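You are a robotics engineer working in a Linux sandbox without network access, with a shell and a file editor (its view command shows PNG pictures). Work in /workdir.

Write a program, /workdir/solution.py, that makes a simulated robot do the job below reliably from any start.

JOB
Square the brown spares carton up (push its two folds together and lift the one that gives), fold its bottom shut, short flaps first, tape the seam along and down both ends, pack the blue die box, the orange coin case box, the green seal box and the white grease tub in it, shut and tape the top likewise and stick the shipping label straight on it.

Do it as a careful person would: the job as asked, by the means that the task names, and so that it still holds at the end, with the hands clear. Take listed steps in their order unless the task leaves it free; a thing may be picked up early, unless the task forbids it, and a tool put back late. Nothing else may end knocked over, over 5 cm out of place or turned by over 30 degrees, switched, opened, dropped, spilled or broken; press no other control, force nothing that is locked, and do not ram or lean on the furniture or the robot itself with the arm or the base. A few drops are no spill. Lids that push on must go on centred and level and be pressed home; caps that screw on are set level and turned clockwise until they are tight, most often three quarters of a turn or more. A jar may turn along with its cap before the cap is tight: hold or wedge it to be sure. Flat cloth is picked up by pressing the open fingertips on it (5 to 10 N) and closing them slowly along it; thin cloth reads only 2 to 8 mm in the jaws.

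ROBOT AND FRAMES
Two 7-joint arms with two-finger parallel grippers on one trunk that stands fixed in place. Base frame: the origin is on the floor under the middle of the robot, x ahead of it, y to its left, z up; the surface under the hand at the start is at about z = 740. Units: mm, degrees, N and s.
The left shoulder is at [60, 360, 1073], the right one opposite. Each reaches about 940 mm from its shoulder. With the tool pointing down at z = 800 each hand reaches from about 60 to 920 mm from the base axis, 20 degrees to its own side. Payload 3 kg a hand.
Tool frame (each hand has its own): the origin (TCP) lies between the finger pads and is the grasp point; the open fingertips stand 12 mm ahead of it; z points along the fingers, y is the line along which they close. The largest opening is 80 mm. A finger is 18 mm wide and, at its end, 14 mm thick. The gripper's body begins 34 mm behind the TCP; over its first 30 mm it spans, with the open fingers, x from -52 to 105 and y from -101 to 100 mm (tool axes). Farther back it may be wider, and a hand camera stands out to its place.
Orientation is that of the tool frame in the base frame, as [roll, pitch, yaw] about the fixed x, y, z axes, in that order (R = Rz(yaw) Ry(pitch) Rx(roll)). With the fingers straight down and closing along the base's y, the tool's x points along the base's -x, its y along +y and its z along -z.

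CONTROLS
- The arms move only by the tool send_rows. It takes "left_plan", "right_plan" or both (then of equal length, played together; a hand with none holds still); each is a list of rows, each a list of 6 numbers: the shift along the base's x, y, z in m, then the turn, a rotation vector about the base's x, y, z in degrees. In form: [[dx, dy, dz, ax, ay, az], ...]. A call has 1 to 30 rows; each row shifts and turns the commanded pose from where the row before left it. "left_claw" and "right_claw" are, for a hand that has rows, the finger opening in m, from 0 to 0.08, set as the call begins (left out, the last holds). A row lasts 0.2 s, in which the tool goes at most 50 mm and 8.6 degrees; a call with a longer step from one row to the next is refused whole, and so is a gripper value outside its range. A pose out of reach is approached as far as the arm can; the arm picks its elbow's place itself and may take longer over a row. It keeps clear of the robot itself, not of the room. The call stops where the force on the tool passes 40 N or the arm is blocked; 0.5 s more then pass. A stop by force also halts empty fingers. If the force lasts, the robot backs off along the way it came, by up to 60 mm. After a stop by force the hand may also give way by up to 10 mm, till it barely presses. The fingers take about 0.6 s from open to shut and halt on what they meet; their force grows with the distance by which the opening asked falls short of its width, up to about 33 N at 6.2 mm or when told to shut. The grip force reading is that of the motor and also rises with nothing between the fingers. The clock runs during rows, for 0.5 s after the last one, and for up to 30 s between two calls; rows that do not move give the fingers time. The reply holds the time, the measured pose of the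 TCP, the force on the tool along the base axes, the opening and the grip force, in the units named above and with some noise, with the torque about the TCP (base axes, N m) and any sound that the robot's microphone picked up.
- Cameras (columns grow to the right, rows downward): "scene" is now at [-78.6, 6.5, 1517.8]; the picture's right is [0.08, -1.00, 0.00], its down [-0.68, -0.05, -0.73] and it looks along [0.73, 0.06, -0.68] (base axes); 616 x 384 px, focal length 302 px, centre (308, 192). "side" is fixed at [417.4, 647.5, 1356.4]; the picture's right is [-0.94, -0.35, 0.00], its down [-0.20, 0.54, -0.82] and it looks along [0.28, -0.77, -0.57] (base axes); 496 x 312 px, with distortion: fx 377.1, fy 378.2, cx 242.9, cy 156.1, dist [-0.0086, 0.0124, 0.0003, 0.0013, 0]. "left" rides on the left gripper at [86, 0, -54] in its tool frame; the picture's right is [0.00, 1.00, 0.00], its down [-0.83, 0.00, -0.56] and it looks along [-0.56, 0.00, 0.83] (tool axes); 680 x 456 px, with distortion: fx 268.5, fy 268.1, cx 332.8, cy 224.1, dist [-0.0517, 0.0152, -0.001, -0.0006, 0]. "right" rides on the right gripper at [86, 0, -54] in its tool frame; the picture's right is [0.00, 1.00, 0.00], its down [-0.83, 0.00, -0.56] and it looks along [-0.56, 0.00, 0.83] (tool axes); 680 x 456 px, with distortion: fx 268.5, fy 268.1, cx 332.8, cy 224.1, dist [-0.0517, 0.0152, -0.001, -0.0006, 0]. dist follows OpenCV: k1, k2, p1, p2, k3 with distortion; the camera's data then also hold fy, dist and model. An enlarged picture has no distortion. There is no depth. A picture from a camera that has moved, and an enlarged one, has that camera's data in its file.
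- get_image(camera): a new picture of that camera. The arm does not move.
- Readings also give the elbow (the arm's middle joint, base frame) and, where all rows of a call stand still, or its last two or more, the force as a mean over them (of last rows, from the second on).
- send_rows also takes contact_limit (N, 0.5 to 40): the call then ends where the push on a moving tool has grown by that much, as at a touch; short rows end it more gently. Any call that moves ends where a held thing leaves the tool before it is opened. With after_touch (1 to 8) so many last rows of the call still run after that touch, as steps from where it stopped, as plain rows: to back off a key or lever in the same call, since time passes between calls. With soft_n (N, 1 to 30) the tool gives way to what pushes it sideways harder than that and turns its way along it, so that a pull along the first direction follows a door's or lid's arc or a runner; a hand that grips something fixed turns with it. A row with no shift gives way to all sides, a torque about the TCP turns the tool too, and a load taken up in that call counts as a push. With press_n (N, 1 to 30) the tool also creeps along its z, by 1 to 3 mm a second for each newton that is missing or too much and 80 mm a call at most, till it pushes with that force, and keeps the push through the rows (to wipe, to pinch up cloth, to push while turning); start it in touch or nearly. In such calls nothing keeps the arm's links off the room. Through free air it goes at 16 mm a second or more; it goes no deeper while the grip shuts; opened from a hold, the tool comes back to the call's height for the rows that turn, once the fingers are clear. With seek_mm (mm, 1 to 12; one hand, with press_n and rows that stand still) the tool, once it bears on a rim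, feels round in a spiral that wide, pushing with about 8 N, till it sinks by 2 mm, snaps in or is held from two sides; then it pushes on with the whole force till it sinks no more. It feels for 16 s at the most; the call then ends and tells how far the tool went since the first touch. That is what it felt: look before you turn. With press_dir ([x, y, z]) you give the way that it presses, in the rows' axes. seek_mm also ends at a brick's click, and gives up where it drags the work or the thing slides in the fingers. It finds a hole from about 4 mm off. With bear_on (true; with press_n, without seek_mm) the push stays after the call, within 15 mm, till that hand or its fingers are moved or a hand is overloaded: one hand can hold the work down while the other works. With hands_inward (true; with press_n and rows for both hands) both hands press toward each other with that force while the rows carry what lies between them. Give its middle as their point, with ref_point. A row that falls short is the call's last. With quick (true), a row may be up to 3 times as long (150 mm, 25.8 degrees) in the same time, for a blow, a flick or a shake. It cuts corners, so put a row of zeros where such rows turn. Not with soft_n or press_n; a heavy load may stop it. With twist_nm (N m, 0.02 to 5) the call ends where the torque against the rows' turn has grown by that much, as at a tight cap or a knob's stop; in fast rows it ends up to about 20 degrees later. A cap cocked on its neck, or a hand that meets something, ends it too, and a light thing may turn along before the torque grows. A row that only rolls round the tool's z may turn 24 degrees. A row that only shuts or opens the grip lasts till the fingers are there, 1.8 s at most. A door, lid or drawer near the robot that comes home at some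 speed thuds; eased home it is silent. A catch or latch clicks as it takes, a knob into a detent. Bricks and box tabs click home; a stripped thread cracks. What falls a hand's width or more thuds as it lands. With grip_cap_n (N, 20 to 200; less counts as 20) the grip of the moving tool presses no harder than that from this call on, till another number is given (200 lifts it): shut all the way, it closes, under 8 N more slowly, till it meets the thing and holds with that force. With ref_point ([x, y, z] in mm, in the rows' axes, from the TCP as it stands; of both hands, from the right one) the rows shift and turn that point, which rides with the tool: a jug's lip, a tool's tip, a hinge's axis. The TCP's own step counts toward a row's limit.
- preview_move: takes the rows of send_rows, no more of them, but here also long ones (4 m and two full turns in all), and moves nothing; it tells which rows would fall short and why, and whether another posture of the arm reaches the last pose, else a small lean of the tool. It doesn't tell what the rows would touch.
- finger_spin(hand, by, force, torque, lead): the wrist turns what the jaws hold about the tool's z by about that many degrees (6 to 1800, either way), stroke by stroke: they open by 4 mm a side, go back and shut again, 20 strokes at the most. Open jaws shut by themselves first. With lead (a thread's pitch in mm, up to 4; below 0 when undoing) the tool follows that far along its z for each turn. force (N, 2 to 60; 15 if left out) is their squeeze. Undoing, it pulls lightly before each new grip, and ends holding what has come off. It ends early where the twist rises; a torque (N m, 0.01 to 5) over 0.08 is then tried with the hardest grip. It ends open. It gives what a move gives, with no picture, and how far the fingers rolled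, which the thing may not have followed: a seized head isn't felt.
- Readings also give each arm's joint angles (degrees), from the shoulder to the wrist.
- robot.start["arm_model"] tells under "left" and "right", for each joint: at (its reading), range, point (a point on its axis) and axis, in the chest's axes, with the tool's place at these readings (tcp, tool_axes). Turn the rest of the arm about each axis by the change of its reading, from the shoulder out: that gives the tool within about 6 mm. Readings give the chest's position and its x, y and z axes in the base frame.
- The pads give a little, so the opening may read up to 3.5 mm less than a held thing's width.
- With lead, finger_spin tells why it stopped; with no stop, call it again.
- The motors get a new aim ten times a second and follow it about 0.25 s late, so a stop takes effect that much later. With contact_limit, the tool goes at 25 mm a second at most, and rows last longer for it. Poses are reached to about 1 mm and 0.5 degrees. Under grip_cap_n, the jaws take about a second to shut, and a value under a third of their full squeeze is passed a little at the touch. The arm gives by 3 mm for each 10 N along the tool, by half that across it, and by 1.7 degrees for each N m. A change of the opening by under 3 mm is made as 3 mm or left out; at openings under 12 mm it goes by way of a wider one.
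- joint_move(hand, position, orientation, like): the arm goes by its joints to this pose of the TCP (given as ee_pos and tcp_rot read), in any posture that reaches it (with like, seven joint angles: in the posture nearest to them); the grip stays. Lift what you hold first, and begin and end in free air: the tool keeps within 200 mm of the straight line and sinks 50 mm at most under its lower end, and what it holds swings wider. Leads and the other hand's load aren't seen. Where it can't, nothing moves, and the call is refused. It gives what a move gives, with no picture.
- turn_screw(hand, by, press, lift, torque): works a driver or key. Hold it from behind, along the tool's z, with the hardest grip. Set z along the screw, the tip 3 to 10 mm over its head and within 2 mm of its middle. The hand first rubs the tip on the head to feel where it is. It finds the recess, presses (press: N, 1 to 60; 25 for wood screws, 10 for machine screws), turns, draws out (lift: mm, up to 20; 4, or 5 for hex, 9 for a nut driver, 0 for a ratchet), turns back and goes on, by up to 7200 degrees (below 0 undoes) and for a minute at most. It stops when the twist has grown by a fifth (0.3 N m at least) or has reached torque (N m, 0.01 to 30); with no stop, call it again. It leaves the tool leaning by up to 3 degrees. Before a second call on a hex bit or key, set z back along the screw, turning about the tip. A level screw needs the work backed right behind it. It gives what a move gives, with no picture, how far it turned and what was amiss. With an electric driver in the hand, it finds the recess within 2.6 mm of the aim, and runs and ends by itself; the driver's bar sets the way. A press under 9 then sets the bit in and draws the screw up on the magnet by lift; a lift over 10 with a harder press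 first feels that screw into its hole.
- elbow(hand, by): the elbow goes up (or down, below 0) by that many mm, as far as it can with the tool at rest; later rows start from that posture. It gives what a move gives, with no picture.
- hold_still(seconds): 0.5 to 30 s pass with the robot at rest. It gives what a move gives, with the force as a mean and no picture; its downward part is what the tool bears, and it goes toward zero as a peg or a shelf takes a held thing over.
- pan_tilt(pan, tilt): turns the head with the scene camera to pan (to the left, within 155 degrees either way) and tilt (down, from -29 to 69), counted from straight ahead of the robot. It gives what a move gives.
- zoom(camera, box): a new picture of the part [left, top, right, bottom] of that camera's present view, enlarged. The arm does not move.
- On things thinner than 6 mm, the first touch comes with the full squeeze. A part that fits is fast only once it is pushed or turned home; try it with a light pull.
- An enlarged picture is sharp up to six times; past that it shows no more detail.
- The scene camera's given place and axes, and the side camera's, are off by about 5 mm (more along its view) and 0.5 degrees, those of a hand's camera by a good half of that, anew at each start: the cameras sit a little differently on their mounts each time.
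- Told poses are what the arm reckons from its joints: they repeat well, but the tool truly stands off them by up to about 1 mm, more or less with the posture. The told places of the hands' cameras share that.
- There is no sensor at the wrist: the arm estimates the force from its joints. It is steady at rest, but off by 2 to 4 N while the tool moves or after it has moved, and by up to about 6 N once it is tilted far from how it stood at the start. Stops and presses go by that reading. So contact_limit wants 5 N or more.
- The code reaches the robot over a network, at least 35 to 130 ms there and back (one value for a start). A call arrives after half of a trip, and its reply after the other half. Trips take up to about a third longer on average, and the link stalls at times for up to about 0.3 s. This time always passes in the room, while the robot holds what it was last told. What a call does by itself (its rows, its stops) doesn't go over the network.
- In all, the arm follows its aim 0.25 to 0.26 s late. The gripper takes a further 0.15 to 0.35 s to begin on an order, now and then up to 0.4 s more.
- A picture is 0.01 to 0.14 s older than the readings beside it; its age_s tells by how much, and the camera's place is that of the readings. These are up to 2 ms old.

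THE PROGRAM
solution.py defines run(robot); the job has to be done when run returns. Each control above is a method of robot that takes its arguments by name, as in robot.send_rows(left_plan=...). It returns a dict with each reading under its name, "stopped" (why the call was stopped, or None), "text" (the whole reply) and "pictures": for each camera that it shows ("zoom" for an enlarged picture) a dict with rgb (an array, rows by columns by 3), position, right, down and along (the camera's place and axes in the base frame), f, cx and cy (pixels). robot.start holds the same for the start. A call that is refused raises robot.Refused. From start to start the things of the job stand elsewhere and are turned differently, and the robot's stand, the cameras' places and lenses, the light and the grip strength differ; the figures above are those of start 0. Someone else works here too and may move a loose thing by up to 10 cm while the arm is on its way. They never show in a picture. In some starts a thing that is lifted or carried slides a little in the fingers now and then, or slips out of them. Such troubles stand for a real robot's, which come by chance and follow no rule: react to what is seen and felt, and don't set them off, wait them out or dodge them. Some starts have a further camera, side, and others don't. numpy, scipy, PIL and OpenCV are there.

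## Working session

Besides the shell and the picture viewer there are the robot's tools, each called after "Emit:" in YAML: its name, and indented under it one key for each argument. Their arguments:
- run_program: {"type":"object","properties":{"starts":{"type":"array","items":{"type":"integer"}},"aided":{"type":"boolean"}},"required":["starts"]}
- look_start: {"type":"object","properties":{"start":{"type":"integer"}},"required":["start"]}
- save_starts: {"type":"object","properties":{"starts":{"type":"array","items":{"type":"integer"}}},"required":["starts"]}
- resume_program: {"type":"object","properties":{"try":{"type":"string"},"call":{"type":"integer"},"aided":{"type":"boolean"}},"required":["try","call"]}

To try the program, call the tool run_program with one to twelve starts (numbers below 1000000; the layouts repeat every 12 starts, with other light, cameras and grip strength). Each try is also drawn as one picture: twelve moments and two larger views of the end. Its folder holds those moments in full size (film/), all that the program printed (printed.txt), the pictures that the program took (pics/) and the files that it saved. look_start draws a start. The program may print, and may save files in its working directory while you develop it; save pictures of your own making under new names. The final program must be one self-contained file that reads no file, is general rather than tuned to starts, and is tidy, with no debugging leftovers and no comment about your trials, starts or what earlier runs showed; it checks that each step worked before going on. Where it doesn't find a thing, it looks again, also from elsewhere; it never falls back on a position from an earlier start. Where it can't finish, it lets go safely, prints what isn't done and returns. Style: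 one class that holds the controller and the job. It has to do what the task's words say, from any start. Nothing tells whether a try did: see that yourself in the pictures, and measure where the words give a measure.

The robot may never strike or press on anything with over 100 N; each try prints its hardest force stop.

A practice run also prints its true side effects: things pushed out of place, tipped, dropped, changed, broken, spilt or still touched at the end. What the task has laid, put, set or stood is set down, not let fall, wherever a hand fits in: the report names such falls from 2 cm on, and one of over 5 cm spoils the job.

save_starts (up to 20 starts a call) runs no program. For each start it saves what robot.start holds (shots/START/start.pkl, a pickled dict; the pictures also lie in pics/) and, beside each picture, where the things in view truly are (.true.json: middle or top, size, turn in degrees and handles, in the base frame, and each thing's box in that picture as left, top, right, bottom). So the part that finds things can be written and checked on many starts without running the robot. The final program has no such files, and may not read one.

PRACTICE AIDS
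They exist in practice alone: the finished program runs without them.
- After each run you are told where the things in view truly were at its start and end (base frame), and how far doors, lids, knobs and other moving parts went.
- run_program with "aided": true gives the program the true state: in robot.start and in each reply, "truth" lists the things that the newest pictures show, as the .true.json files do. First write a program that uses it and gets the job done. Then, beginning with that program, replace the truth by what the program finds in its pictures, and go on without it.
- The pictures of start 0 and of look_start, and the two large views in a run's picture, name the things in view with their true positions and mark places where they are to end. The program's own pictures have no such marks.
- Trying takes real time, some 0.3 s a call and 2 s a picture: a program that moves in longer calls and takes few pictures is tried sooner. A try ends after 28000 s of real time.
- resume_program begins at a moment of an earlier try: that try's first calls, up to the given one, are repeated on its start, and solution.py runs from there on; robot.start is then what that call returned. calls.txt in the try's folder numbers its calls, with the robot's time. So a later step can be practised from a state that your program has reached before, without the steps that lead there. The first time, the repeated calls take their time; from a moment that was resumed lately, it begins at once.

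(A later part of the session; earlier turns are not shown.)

```bash
cd /workdir/v2; cat a_head.py a_shapes.py b_ctrl.py
```

```text
"""Squares a flat carton, shuts and tapes its bottom, packs it, shuts and tapes its top and labels it.

Lengths are in mm and angles in degrees, in the robot's base frame. A pose is (point, rotation matrix).
"""
import itertools
from types import SimpleNamespace

import cv2
import numpy as np
from scipy.ndimage import map_coordinates
from scipy.optimize import minimize
from scipy.spatial.transform import Rotation

X, Y, Z = np.eye(3)
HANDS = {'left': 1, 'right': -1}
SHOULDERS = {hand: np.array([60.0, 360.0 * side, 1073.0]) for hand, side in HANDS.items()}
POSTURE = [5, -12, -3, 132, 0, 61, 0]
DOWN = np.diag([-1.0, 1.0, -1.0])
TABLE = 740.0

LENGTH, WIDTH, HEIGHT, FLAP, BOARD = 220.0, 150.0, 101.0, 75.0, 3.4
RIM_INVERTED, RIM_UPRIGHT, FLOOR = TABLE + 177.0, TABLE + 103.0, TABLE + 3.4
WORK_INSET, WORK_Y, WORK_YAW = 98.0, -110.0, -14.0

GUN_HANDLE, GUN_HEIGHT, HANDLE_WIDTH = 118.0, TABLE + 29, 22.0
ROLLER, ROLLER_RADIUS = np.array([-177.0, -33.0, 0.0]), 12.0
TAB = 50.0
LABEL_LENGTH, LABEL_WIDTH, LABEL_HEIGHT, LABEL_FOLD = 114.0, 76.0, TABLE + 75, 19.0
LABEL_GRIP, LABEL_ASIDE = 29.0, 35.0

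GOODS = {'blue': (70.0, 50.0, 40.0), 'orange': (65.0, 50.0, 35.0), 'green': (75.0, 45.0, 25.0), 'red': (48.0, 48.0, 38.0)}
NAMES = {'blue': 'die box', 'orange': 'coin case box', 'green': 'seal box', 'red': 'grease tub'}
LYING = 52.0
PARKING, PARKING_FROM = {'green': 560, 'red': 480, 'blue': 400, 'orange': 320}, 320
# In packing order: jaws on the long side, the hand's tilt, the place to the left of the seam, how far from the
# middle and how far below the top it is gripped, and what it lies on. All stay clear of the short flaps' sweep.
PACKING = {'blue': (True, 25, -45, 0, 4, None), 'orange': (False, 18, 22, 20, 2, None),
           'green': (False, 15, 26, 24, 8, 'orange'), 'red': (False, 15, -44, 0, 20, 'blue')}


def vec(*values):
    return np.array(values, float)


def unit(v):
    return v / np.linalg.norm(v)


def sin(angle):
    return np.sin(np.radians(angle))


def cos(angle):
    return np.cos(np.radians(angle))


def heading(angle):
    return vec(cos(angle), sin(angle), 0)


def bearing(v):
    return np.degrees(np.arctan2(v[1], v[0]))


def wrap(angle, period=360):
    return (angle + period / 2) % period - period / 2


def at_height(point, z):
    return vec(point[0], point[1], z)


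def turn(axis, angle):
    return Rotation.from_rotvec(unit(axis) * angle, degrees=True).as_matrix()


def turn_vector(matrix):
    return Rotation.from_matrix(matrix).as_rotvec(degrees=True)


def frame(z, x):
    """The tool's rotation with its fingers along z and its camera towards x."""
    z = unit(z)
    x = unit(x - z * (x @ z))
    return np.column_stack([x, np.cross(z, x), z])


def tilted(camera, tilt, roll=0):
    """Fingers down, tilted towards the camera's side, which faces the heading camera, and rolled sideways."""
    return frame(heading(camera) * sin(tilt) - Z * cos(tilt), heading(camera)) @ turn(X, roll)


def span(first, last, step):
    return np.linspace(first, last, int(np.ceil(abs(last - first) / step)) + 1)


def ramp(value, no, yes):
    """Evidence from -1, where value reaches no, to 1, where it reaches yes."""
    return np.clip(2 * (value - no) / (yes - no) - 1, -1, 1)


def block(xs, ys, zs):
    return np.array([(x, y, z) for x in xs for y in ys for z in zs], float)


def drum(x, y, radius, zs):
    return np.array([(x + radius * cos(a), y + radius * sin(a), z) for a in range(0, 360, 15) for z in zs])


def placed(parts, x, y, yaw):
    """A shape (a list of convex parts, each an array of corners) stood on the table."""
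    rotation = turn(Z, yaw)
    return [part @ rotation.T + (x, y, TABLE) for part in parts]


def project(view, points):
    local = (points - view.origin) @ view.axes
    return local[..., :2] / np.maximum(local[..., 2:], 5) * view.focal + view.centre


def back_project(view, pixel, z):
    ray = view.axes @ np.append((pixel - view.centre) / view.focal, 1)
    return view.origin + ray * (z - view.origin[2]) / min(ray[2], -1e-3)


def silhouette(view, parts):
    mask = np.zeros(view.light.shape, np.uint8)
    for part in parts:
        cv2.fillConvexPoly(mask, cv2.convexHull(np.round(project(view, part) * 16).astype(np.int32)), 1, shift=4)
    return mask


def sample(view, image, points):
    """The image's values at the points, and NaN where the view doesn't show them."""
    columns, rows = np.moveaxis(np.round(project(view, points)).astype(int), -1, 0)
    height, width = image.shape
    inside = (0 <= rows) & (rows < height) & (0 <= columns) & (columns < width)
    rows, columns = rows.clip(0, height - 1), columns.clip(0, width - 1)
    return np.where(inside & view.open[rows, columns], image[rows, columns], np.nan)


def evidence(view, *materials):
    """How much each pixel looks like one of the materials: -1 to 1, and 0 where the fingers hide the room."""
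    red, blue, light = view.red, view.blue, view.light
    tests = {
        'table': lambda: [ramp(np.hypot(red, blue), 0.2, 0.1), ramp(light, 0.6, 0.4), ramp(light, -1.0, -0.7)],
        'card': lambda: [ramp(red - blue, 0.18, 0.42), ramp(red, 0.03, 0.15), ramp(blue, -0.03, -0.15), ramp(red, 0.75, 0.6)],
        'tape': lambda: [ramp(blue, -0.45, -0.62), ramp(red, 0.25, 0.35), ramp(red, 0.75, 0.6)],
        'white': lambda: [ramp(light, 0.35, 0.65), ramp(red - blue, 0.35, 0.2)],
        'blue': lambda: [ramp(blue, 0.14, 0.3), ramp(red, 0.02, -0.1)],
        'green': lambda: [ramp(red, -0.1, -0.24), ramp(blue - 0.4 * np.maximum(red, -1.2), -0.03, -0.09)],
        'orange': lambda: [ramp(red + 0.25 * np.maximum(blue, -1), 0.29, 0.37), ramp(blue + 0.22 * red, 0, -0.06)],
        'red': lambda: [ramp(red, 0.45, 0.8), ramp(blue, -0.5, -0.3)],
    }
    return np.max([np.min(tests[material](), axis=0) for material in materials], axis=0) * view.open


def filled(image, convex=False):
    """The evidence with its creases and holes closed over; if convex, each patch is filled to its hull."""
    image = cv2.morphologyEx(image, cv2.MORPH_CLOSE, np.ones((5, 5), np.uint8))
    patches = np.zeros(image.shape, np.uint8)
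    for outline in cv2.findContours((image > 0).astype(np.uint8), cv2.RETR_EXTERNAL, cv2.CHAIN_APPROX_SIMPLE)[0]:
        cv2.fillPoly(patches, [cv2.convexHull(outline) if convex else outline], 1)
    image[cv2.erode(patches, np.ones((3, 3), np.uint8)) > 0] = 1
    return image


def covered(views, maps, parts):
    """The sum of the maps inside the silhouettes of the parts."""
    return sum(float(image[silhouette(view, parts).view(bool)].sum()) for view, image in zip(views, maps))


def fit(views, maps, shape, start, steps):
    """Varies the arguments of shape till its silhouettes cover the most evidence.

    Returns them, and a grade up to 1 that tells how well the inside differs from the surroundings.
    """
    soft = [cv2.GaussianBlur(image, (0, 0), 1.2) for image in maps]
    best = vec(*start)
    for scale in (1, 0.25):
        simplex = np.vstack([best, best + np.diag(steps) * scale])
        best = minimize(lambda values: -covered(views, soft, shape(*values)), best, method='Nelder-Mead',
                        options={'initial_simplex': simplex, 'xatol': 0.15, 'fatol': np.inf, 'maxfev': 400}).x
    inside, around, hidden = [], [], 0
    for view, image in zip(views, maps):
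        mask = silhouette(view, shape(*best))
        near, far = (cv2.dilate(mask, np.ones((size, size), np.uint8)) for size in (5, 11))
        inside += list(image[(mask > 0) & view.open])
        around += list(image[(far > near) & view.open])
        hidden += np.count_nonzero(mask[~view.open])
    seen = min(len(inside), len(around)) > 60 and hidden < 0.6 * len(inside)
    grade = (np.mean(inside) - np.mean(around)) / 2 if seen else 0
    return best, grade


def blobs(view, image, z, least):
    """The middles of the patches of evidence that would cover at least so many mm2 at height z, largest first."""
    mask = cv2.morphologyEx((image > 0).astype(np.uint8), cv2.MORPH_CLOSE, np.ones((5, 5), np.uint8))
    _, _, stats, middles = cv2.connectedComponentsWithStats(mask)
    found = []
    for pixels, middle in zip(stats[1:, cv2.CC_STAT_AREA], middles[1:]):
        point, beside, below = (back_project(view, middle + step, z) for step in ((0, 0), (1, 0), (0, 1)))
        area = pixels * np.linalg.norm(np.cross(beside - point, below - point))
        if area > least and pixels > 25:
            found.append((area, point))
    return [point for _, point in sorted(found, key=lambda patch: -patch[0])]


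FLAT = [block((-LENGTH / 2 - 2, LENGTH / 2 + WIDTH + 2), (-HEIGHT / 2 - FLAP, HEIGHT / 2 + FLAP), (2, 9))]
GUN = [block((-GUN_HANDLE, 10), (-9.6, 9.6), (13, 45.2)), drum(73, 26.5, 36, (58,))]
FLIPPED_GUN = [block((-GUN_HANDLE, -5), (-9.6, 9.6), (13, 45.2)),
               np.array([corner for corner in drum(73, -26.5, 54, (56,)) if corner[1] < -40])]
LID = [drum(0, 0, 24.5, (29, 38))]
TUBS = [[drum(0, 0, 24, (0, 38))], [drum(0, 0, 24, (-19, 19)) @ turn(X, 90) + 24 * Z]]


def label(z):
    return [block((-LABEL_LENGTH / 2, LABEL_LENGTH / 2), (-LABEL_WIDTH / 2, LABEL_WIDTH / 2), (z - TABLE,))]


def held_label(skew, depth, aside):
    """The label in the tool's axes, with its stiff end between the pads and the rest drooping."""
    third = LABEL_LENGTH / 3
    strip = block((-LABEL_WIDTH / 2, LABEL_WIDTH / 2), (0,), (0, third))
    parts, start = [], vec(aside, 0, depth - third)
    for angle in (0, 13, 16):
        parts.append((strip @ turn(X, angle).T + start) @ turn(Y, skew))
        start = start + turn(X, angle) @ Z * third
    return parts


def tube(lean):
    """The opened carton, lying on a long wall."""
    corners = block((-LENGTH / 2 - BOARD, LENGTH / 2 + BOARD), (-HEIGHT / 2 - FLAP, HEIGHT / 2 + FLAP), (0, WIDTH + 2 * BOARD))
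    return [corners + corners[:, 2:] * vec(sin(lean), 0, cos(lean) - 1)]


def standing(rim, short, left, right, shear=0):
    """The standing carton, out of square by shear, with its short, left and right flaps leaning in by these angles."""
    length, width, rim = LENGTH / 2 + BOARD, WIDTH / 2 + BOARD, rim - TABLE
    parts = [block((-length, length), (-width, width), (0, rim))]
    for side, angle in ((1, left), (-1, right)):
        flap = block((2 - LENGTH / 2, LENGTH / 2 - 2), (0, BOARD), (0, FLAP)) @ turn(X, angle).T
        parts.append((flap + (0, WIDTH / 2, rim)) * (1, side, 1))
        flap = block((0, BOARD), (2 - WIDTH / 2, WIDTH / 2 - 2), (0, FLAP)) @ turn(Y, -short).T
        parts.append((flap + (LENGTH / 2, 0, rim - BOARD)) * (side, 1, 1))
    return [part + part[:, 1:2] * vec(sin(shear), cos(shear) - 1, 0) for part in parts]


def box(size):
    length, width, height = size
    return [block((-length / 2, length / 2), (-width / 2, width / 2), (0, height))]


def cloud(xs, ys, zs):
    """Points about 10 mm apart that fill a block."""
    return block(*(span(*limits, 10) for limits in (xs, ys, zs)))


HAND = np.vstack([cloud((-24, 24), (-101, 101), (-94, -34)), cloud((-52, 52), (-45, 45), (-200, -50)),
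                  cloud((24, 106), (-22, 22), (-76, -36))])


def fingers(opening):
    """Points that fill both fingers, in the tool's axes."""
    points = cloud((-9, 9), (opening / 2, opening / 2 + 14), (-34, 12))
    points[:, 1] += np.interp(points[:, 2], [-34, -8], [12, 0])
    return np.vstack([points, points * (1, -1, 1)])


def hits(points, things, margin):
    """Whether any of the points lies within margin of one of the things that stand on the table."""
    for thing in things:
        local = (points - thing.point) @ turn(Z, thing.yaw)
        if (np.abs(local) < np.multiply(thing.size, (0.5, 0.5, 1)) + margin).all(axis=1).any():
            return True
    return False


class CartonJob:
    """The controller of both arms, the eyes and the steps of the job."""

    def __init__(self, robot):
        self.robot = robot
        self.state = robot.start
        self.aim = {hand: self.pose(hand) for hand in HANDS}
        self.heard, self.taped, self.seam_held = '', set(), False
        self.edge = None
        self.mid, self.yaw, self.flaps, self.views = None, None, [], []
        self.gun_near, self.gun_place = vec(760, -560, GUN_HEIGHT), None
        self.gun_shift, self.gun_droop, self.gun_flipped = np.zeros(3), 0.0, False
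        self.goods, self.label, self.overview = {}, None, None
        self.carton_block, self.packed_height, self.blocked = None, {}, set()
        self.load, self.dropped = None, False
        self.mount = dict.fromkeys(HANDS, np.zeros(3))
        self.table_tone = dict.fromkeys(HANDS, vec(0, -0.14, 4.45))

    # ------------------------------------------------------------------ control

    def call(self, name, **arguments):
        reply = getattr(self.robot, name)(**arguments)
        if 'left_ee_pos' in reply:
            self.state = reply
        self.heard += ' '.join(line for line in reply['text'].split('\n') if line.startswith('heard'))
        self.dropped = self.dropped or 'held thing left' in reply['text']
        return reply

    def pose(self, hand):
        rotation = Rotation.from_euler('xyz', self.state[hand + '_tcp_rot'], degrees=True)
        return vec(*self.state[hand + '_ee_pos']), rotation.as_matrix()

    def force(self, hand):
        return vec(*self.state[hand + '_ft_force'])

    def opening(self, hand):
        return self.state[hand + '_grip_width']

    def move(self, paths, step=45, spin=8, claws=None, rest=0, **options):
        """Takes each hand through its waypoints (point, rotation[, mm a row]); None keeps a value.

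        Returns False if the motion ended early; a stop leaves both hands commanded to where they are.
        """
        rows = {hand: [] for hand in paths}
        poses = {hand: [self.aim[hand]] for hand in paths}
        for index in range(max(map(len, paths.values()))):
            legs, count = {}, 1
            for hand, path in paths.items():
                point, rotation, *pace = path[min(index, len(path) - 1)]
                p, r = poses[hand][-1]
                shift = np.zeros(3) if point is None else point - p
                twist = np.zeros(3) if rotation is None else turn_vector(rotation @ r.T)
                legs[hand] = shift, twist
                need = max(np.linalg.norm(shift) / (pace[0] if pace else step), np.linalg.norm(twist) / spin)
                count = max(count, int(np.ceil(need - 1e-6)))
            for hand, (shift, twist) in legs.items():
                delta = Rotation.from_rotvec(twist / count, degrees=True).as_matrix()
                for _ in range(count):
                    p, r = poses[hand][-1]
                    poses[hand].append((p + shift / count, delta @ r))
                    rows[hand].append([*map(float, shift / count / 1000), *map(float, twist / count)])
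        for hand in paths:
            rows[hand] += [[0.0] * 6] * rest
            poses[hand] += poses[hand][-1:] * rest
        total = len(rows[hand])
        size = int(np.ceil(total / np.ceil(total / 30)))
        idle = {hand: self.pose(hand) for hand in HANDS if hand not in paths}
        jaws = {hand + '_claw': float(width) / 1000 for hand, width in (claws or {}).items()}
        for first in range(0, total, size):
            plans = {hand + '_plan': rows[hand][first:first + size] for hand in paths}
            reply = self.call('send_rows', **plans, **jaws, **options)
            jaws = {}
            if reply['stopped'] or 'out of reach' in reply['text']:
                self.settle(*paths)
                self.aim.update(idle if reply['stopped'] else {})
                return False
            for hand in paths:
                self.aim[hand] = poses[hand][min(first + size, total)]
        return True

    def settle(self, *hands):
        """Takes the measured poses for the commanded ones."""
        for hand in hands:
            self.aim[hand] = self.pose(hand)

    def go(self, hand, *path, claw=None, **options):
        return self.move({hand: list(path)}, claws=None if claw is None else {hand: claw}, **options)

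    def shift(self, hand, offset, **options):
        return self.go(hand, (self.aim[hand][0] + offset, None), **options)

    def grip(self, hand, width, **options):
        self.go(hand, (None, None), claw=width, rest=3, **options)
        return self.opening(hand)

    def draw_back(self, hand):
        """Takes a hand that has met something away from the carton and up."""
        outward = unit(at_height(self.pose(hand)[0] - self.mid, 0))
        self.shift(hand, 15 * (outward + Z), step=5)
        self.shift(hand, 100 * Z, step=20)

    def need(self, condition, complaint):
        if not condition:
            raise RuntimeError(complaint)

    def camera_heading(self, hand):
        """Where the camera's side faces, counted on past a full turn as the last joint is."""
        point, rotation = self.aim[hand]
        rough = 180 + bearing(point - SHOULDERS[hand]) + HANDS[hand] * self.state[hand + '_joint angles'][6]
        return rough + wrap(bearing(rotation[:, 0]) - rough)

    def swing(self, hand, point, camera, tilt=0, roll=0, **options):
        """Takes a hand that points roughly down to point, turning it the way round that its wrist allows."""
        start, rotation = self.aim[hand]
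        first = vec(self.camera_heading(hand), *np.degrees([np.arcsin(rotation[2, 0]), np.arctan2(-rotation[2, 1], -rotation[2, 2])]))
        change = vec(camera, tilt, roll) - first
        path = []
        for share in np.linspace(0, 1, 2 + int(abs(change[0]) / 24))[1:]:
            angles, place = first + change * share, start + (point - start) * share
            while share < 1 and self.stretch(hand, place, *angles) > 708:
                place = place + 6 * unit(SHOULDERS[hand] - place) * (1, 1, 0)
            path.append((place, tilted(*angles)))
        return self.go(hand, *path, rest=2, **options)

    @staticmethod
    def stretch(hand, point, camera, tilt, roll=0):
        """The distance from the shoulder to the wrist in this pose."""
        axis = tilted(camera, tilt, roll)[:, 2]
        flange = point - 207 * axis - SHOULDERS[hand]
        return np.linalg.norm(flange - 88 * unit(flange - axis * (flange @ axis)))

    def reaches(self, hand, point, camera, tilt, roll=0, stretch=708):
        """Whether the arm can hold this pose, with its last joint and its stretch within their limits."""
        flange = point - 207 * tilted(camera, tilt, roll)[:, 2] - SHOULDERS[hand]
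        last_joint = HANDS[hand] * (camera - 180 - bearing(flange))
        return -195 < last_joint < 114 and self.stretch(hand, point, camera, tilt, roll) < stretch

    def home(self, *hands, claw=None, then=None):
        """Raises the hands and draws them aside, fingers down and elbows up; then takes them to these points."""
        places = {hand: vec(520, WORK_Y + 380 * HANDS[hand], TABLE + 340) for hand in hands}
        claws = None if claw is None else dict.fromkeys(hands, claw)
        self.seam_held = self.seam_held and 'left' not in hands
        upright = all(np.abs(turn_vector(self.aim[hand][1] @ DOWN.T)).max() < 30 for hand in hands)
        paths = {hand: [(at_height(self.aim[hand][0], max(self.aim[hand][0][2], TABLE + 300)), None)] for hand in hands}
        if not (upright and then):
            self.move({hand: paths[hand] + [(places[hand], DOWN)] for hand in hands}, claws=claws)
            for hand in hands:
                joints = self.state[hand + '_joint angles']
                if np.abs(np.subtract(joints, POSTURE)).max() > 60:
                    self.call('joint_move', hand=hand, position=list(places[hand]), orientation=[180, 0, 180], like=POSTURE)
            self.settle(*hands)
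            paths = {hand: [] for hand in hands}
        if then:
            self.move({hand: paths[hand] + [(at_height(then[hand], max(then[hand][2], TABLE + 300)), DOWN), (then[hand], None)]
                       for hand in hands}, claws=claws, rest=2)

    @property
    def along(self):
        return heading(self.yaw)

    @property
    def across(self):
        return heading(self.yaw + 90)
```

```bash
cd /workdir/v2; cat e_tape.py
```

```text
    # ------------------------------------------------------------------ taping

    def gun_in(self, view):
        """The gun's grip point and heading, and whether it lies on its wrong side; None if the view doesn't show it."""
        for flipped, materials, shape in ((False, ['red'], GUN), (True, ['red', 'tape'], FLIPPED_GUN)):
            grade, x, y, yaw = self.search([view], 'red', materials, shape, range(-180, 180, 6), 600,
                                           lambda point: self.on_table(point + 40 * X) or self.on_table(point - 40 * X))
            self.last = grade
            if grade > 0.6:
                return vec(x, y, GUN_HEIGHT), wrap(yaw), flipped
        return None

    def see_gun(self, near, from_here=True):
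        """The point at which the gun is gripped and the way that it points, looked for around near."""
        above = vec(min(near[0] - 40, 720), near[1], TABLE + 180)
        offsets = (0, 0, 0), (-60, -110, 100), (-60, 110, 100), (0, -200, 100)
        spots = [None] * from_here + [above + vec(*offset) for offset in offsets]
        self.gun_near, yaw, self.gun_flipped = self.find('tape gun', 'right', spots, self.gun_in)
        return self.gun_near, yaw

    def grip_gun(self, point, yaw):
        """Closes the right hand on the gun's handle and returns where the gun lies, or None after a miss.

        A gun that lies too far off is taken by the end of its handle and drawn nearer.
        """
        def grasp():
            backs = (26, 45, 60, 80) if self.gun_flipped else (0, 15, 30, 45, 60, 80)
            options = [(point - back * heading(yaw) + 3 * self.gun_flipped * Z, tilt, back - backs[0])
                       for back in backs for tilt in (0, -7)]
            return next((option for option in options if self.reaches('right', option[0], 180 + yaw, option[1], stretch=716)),
                        options[-1])

        for _ in range(3):
            grip, tilt, back = grasp()
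            self.swing('right', grip + 60 * Z, 180 + yaw, tilt, claw=80)
            last, (point, yaw) = point, self.see_gun(point)
            if np.linalg.norm(point - last) < 15:
                point = point + heading(yaw) * ((last - point) @ heading(yaw)) / 2
                break
        else:
            return None
        grip, tilt, back = grasp()
        self.swing('right', grip + 45 * Z, 180 + yaw, tilt, claw=52)
        self.go('right', (grip, None, 5), contact_limit=14, rest=1)
        if np.linalg.norm(self.pose('right')[0] - grip) < 5 and 19 < self.grip('right', 0, grip_cap_n=200) < 25:
            if not back:
                self.load, self.dropped = ('right', 'gun'), False
                return point, yaw
            self.shift('right', -(back + 5) * unit(at_height(grip - SHOULDERS['right'], 0)) + 3 * Z, step=6, rest=1)
        self.grip('right', 52)
        self.rise('right', TABLE + 130)
        self.grip('right', 80)
        return None

    def take_gun(self):
        """Finds the gun, grips it by its handle, close to its head, and brings it next to the carton."""
        for _ in range(6):
            place = self.see_gun(self.gun_near, False)
            if self.gun_flipped:
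                self.home('left')
            place = self.grip_gun(*place)
            if place is None:
                continue
            self.gun_place = self.gun_place or place
            self.gun_shift, self.gun_droop = np.zeros(3), 0.0
            self.rise('right', GUN_HEIGHT + 30)
            if self.holds_gun():
                self.swing('right', vec(700, -480, GUN_HEIGHT + 40), 180)
            if self.holds_gun() and self.gun_flipped:
                self.turn_gun_over()
            if self.holds_gun():
                return
        raise RuntimeError('cannot take the tape gun')

    def turn_gun_over(self):
        """Hangs the gun from the left hand, which turns it half round by the end of its handle, and takes it back."""
        facing, grip = 60, vec(600, 0, TABLE + 415)
        level, back, end = frame(heading(facing), Z), -heading(facing), grip + (GUN_HANDLE - 13) * Z
        aside = grip + vec(60, -330, 0), level
        self.home('left')
        self.swing('left', end + vec(0, 220, 45), facing, claw=50)
        self.go('right', (vec(700, -450, TABLE + 300), DOWN), aside, rest=2)
        if self.holds_gun() and self.handle_in_hand():
            tool = level @ turn(Y, -self.gun_droop)
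            if self.go('right', (grip + 22 * Z - tool @ self.gun_shift, tool), rest=2):
                self.go('left', (end + 45 * Z, None), rest=1)
                if self.go('left', (end, None, 5), contact_limit=10, rest=1) and self.grip('left', 0) > 15:
                    self.grip('right', 52)
                    self.shift('right', 130 * back, step=20)
                    self.swing('left', end, facing + 180)
                    self.go('right', (grip + 50 * back, level), (grip + 2 * back, None, 6), rest=1)
                    self.grip('right', 0)
                    self.gun_shift, self.gun_droop, self.gun_flipped = np.zeros(3), 0.0, False
                self.grip('left', 50)
                self.go('left', (end + 45 * Z, None, 15), (end + vec(0, 220, 45), None))
            self.go('right', aside)
        self.home('left')

    def holds_gun(self):
        if self.load and (self.dropped or self.opening('right') < 12):
            self.load, self.dropped = None, False
            self.gun_near = self.pose('right')[0]
            self.gun_near[1] = min(self.gun_near[1], WORK_Y - 220)
            self.grip('right', 80)
        return self.load is not None

    def lay_gun(self, point, yaw):
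        """Lays the gun down with its handle at point, unless it slips out on the way."""
        self.go('right', (vec(640, -450, TABLE + 300), DOWN), rest=1)
        if self.holds_gun():
            self.handle_in_hand()
            rotation = tilted(180 + yaw, 0) @ turn(Y, -self.gun_droop)
            point = point - rotation @ (self.gun_shift * Z)
            while not self.reaches('right', point, 180 + yaw, -self.gun_droop, stretch=718):
                point = point - 4 * X
            self.go('right', (point + 55 * Z, rotation))
        if self.holds_gun():
            self.lower('right', point)
            self.release('right')
            self.gun_near = point
            self.go('right', (point + 55 * Z, None, 20))

    def put_gun_back(self):
        """Lays the gun down where it was found, and looks whether it lies there."""
        for _ in range(4):
            self.lay_gun(*self.gun_place)
            point, yaw = self.see_gun(self.gun_near, False)
            middle, wanted = (p + 20 * heading(a) for p, a in ((point, yaw), self.gun_place))
            if np.linalg.norm(middle - wanted) < 35 and abs(wrap(yaw - self.gun_place[1])) < 18 and not self.gun_flipped:
                return
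            self.take_gun()
        raise RuntimeError('the tape gun is not back in its place')

    def gun_pose(self, point, rake):
        """The hand's pose with the roller's middle at point and the handle rake above the way it rolls."""
        ahead = -self.along
        rotation = frame(np.cross(ahead, Z), cos(rake) * ahead + sin(rake) * Z)
        tool = rotation @ turn(Y, -self.gun_droop)
        return point - rotation @ ROLLER - tool @ self.gun_shift, tool

    def roll(self, top, *stations, **options):
        """Takes the roller through stations (along the seam from its middle, above the top, rake)."""
        path = [self.gun_pose(at_height(self.mid + self.along * u, top + z), rake) for u, z, rake in stations]
        arrived = self.go('right', *path, rest=2, **options)
        self.need(self.holds_gun(), 'the tape gun has slipped out')
        self.need(arrived or 'contact_limit' in options, 'the tape gun has met something')

    def hold_beside_seam(self, top):
        """Moves the left hand from the seam to the rim of the left flap, out of the gun's way."""
        rotation = frame(-sin(35) * self.across - cos(35) * Z, self.across)
        point = at_height(self.mid - 30 * self.along + 64 * self.across, top + 5.5)
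        self.go('left', (self.aim['left'][0] + 30 * Z - 20 * self.along, None, 10),
                (point + 120 * self.across - 80 * self.along + 50 * Z, rotation), rest=2)
        self.settle('left')
        self.go('left', (point + 20 * self.across + 30 * Z, rotation), (point + 14 * Z, None, 10), (point, None, 3), claw=80, rest=1)

    def listen(self, stretch):
        """Notes the stretch as taped if tape has just been heard to run; returns whether it is taped."""
        if 'rip' in self.heard:
            self.taped.add(stretch)
        self.heard = ''
        return stretch in self.taped

    def tape_end(self, stretch, top, side, first, last, rake):
        """Rolls along the far (side 1) or near (side -1) end wall between two heights, harder till the tape runs."""
        wall = LENGTH / 2 + BOARD + ROLLER_RADIUS
        for push in (9, 14, 19):
            self.roll(top, (side * (wall + 8), first, rake), (side * (wall - push), first, rake), step=3)
            self.heard = ''
            self.roll(top, (side * (wall - push - 3), last, rake), step=4.5)
            if self.listen(stretch):
                return
            self.roll(top, (side * (wall + 8), last, rake), step=8)

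    def touch_down(self, top, unloaded):
        """Sets the roller on the far end of the top, and learns from the touch how far the gun has slid in the hand."""
        end, radius, holding = LENGTH / 2 + BOARD, ROLLER_RADIUS, self.aim['left']
        self.roll(top, (end + 6, 0, 90), (end + 6, radius + 12, 90), (end - 6, radius + 12, 90), step=5)
        self.roll(top, (end - 6, radius - 16, 90), step=1.5, contact_limit=6)
        expected, _ = self.gun_pose(at_height(self.mid + self.along * (end - 6), top + radius - 3), 90)
        self.gun_shift[0] -= (self.pose('right')[0] - expected)[2]
        self.go('left', holding, step=3)
        for _ in range(4):
            self.roll(top, (end - 12, radius - 3, 90), step=1.5)
            missing = 9 - (self.force('right') - unloaded)[2]
            if abs(missing) < 2:
                break
            self.gun_shift[0] += np.clip(missing / 2.7, -2.5, 2.5)

    def lay_tape(self, top):
        """Rolls the tape up the far end, along the seam and down the near end, and parts it.

        Notes in taped the stretches on which tape was heard to come off the gun.
        """
        end, radius = LENGTH / 2 + BOARD, ROLLER_RADIUS
        self.go('right', (vec(700, -450, TABLE + 260), DOWN))
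        self.need(self.holds_gun(), 'the tape gun has slipped out')
        self.roll(top, (end + 35, 70, 90))
        self.settle('right')
        self.need(self.handle_in_hand(), 'the tape gun sits badly in the hand')
        self.roll(top, (end + 26, 20, 90), (end + 24, -TAB, 90), step=20)
        unloaded = self.force('right')
        self.tape_end('far end', top, 1, -TAB, -10, 90)
        self.touch_down(top, unloaded)
        self.heard = ''
        self.roll(top, (-8, radius - 3, 90), step=6)
        self.listen('far half')
        self.hold_beside_seam(top)
        self.roll(top, *[(u, radius - np.interp(u, [-100, -8], [4.5, 3]), np.interp(u, [-100, -8], [40, 90]))
                         for u in span(-18, 8 - end, 10)], step=8, spin=3)
        self.listen('near half')
        self.roll(top, (-end - 4, 9, 37), (-end - 16, 5, 31), (-end - 19, -6, 26), step=3, spin=2)
        self.tape_end('near end', top, -1, -8, -TAB, 26)
        self.roll(top, (-end - 20, -TAB, 28), step=5)
        self.roll(top, (-end - 60, -52, 48), (-end - 110, -50, 70), (-end - 165, -30, 90), step=20, spin=6)
        self.roll(top, (-end - 150, 60, 90))

    def tape_seen(self, top):
        """Whether a look from the robot's side shows the tape along the seam and well down the near end."""
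        end, height = LENGTH / 2 + BOARD, top - TABLE
        self.go('left', (self.aim['left'][0] + 120 * self.across, None))
        self.go('right', (at_height(self.mid - 130 * self.along - 60 * self.across, top + 125), tilted(180 + self.yaw, -15)), rest=2)
        view = self.look('right')
        stretches = [cloud((8 - end, end - 8), (-12, 12), (height, height)), cloud((-end, -end), (-12, 12), (height - 42, height - 8))]
        shares = [sample(view, evidence(view, 'tape'), points) for points in placed(stretches, *self.mid[:2], self.yaw)]
        self.last = [np.mean(s > 0) for s in shares], [np.mean(np.isfinite(s)) for s in shares]
        return all(np.sum(values > 0) > 0.85 * np.sum(np.isfinite(values)) for values in shares)
```

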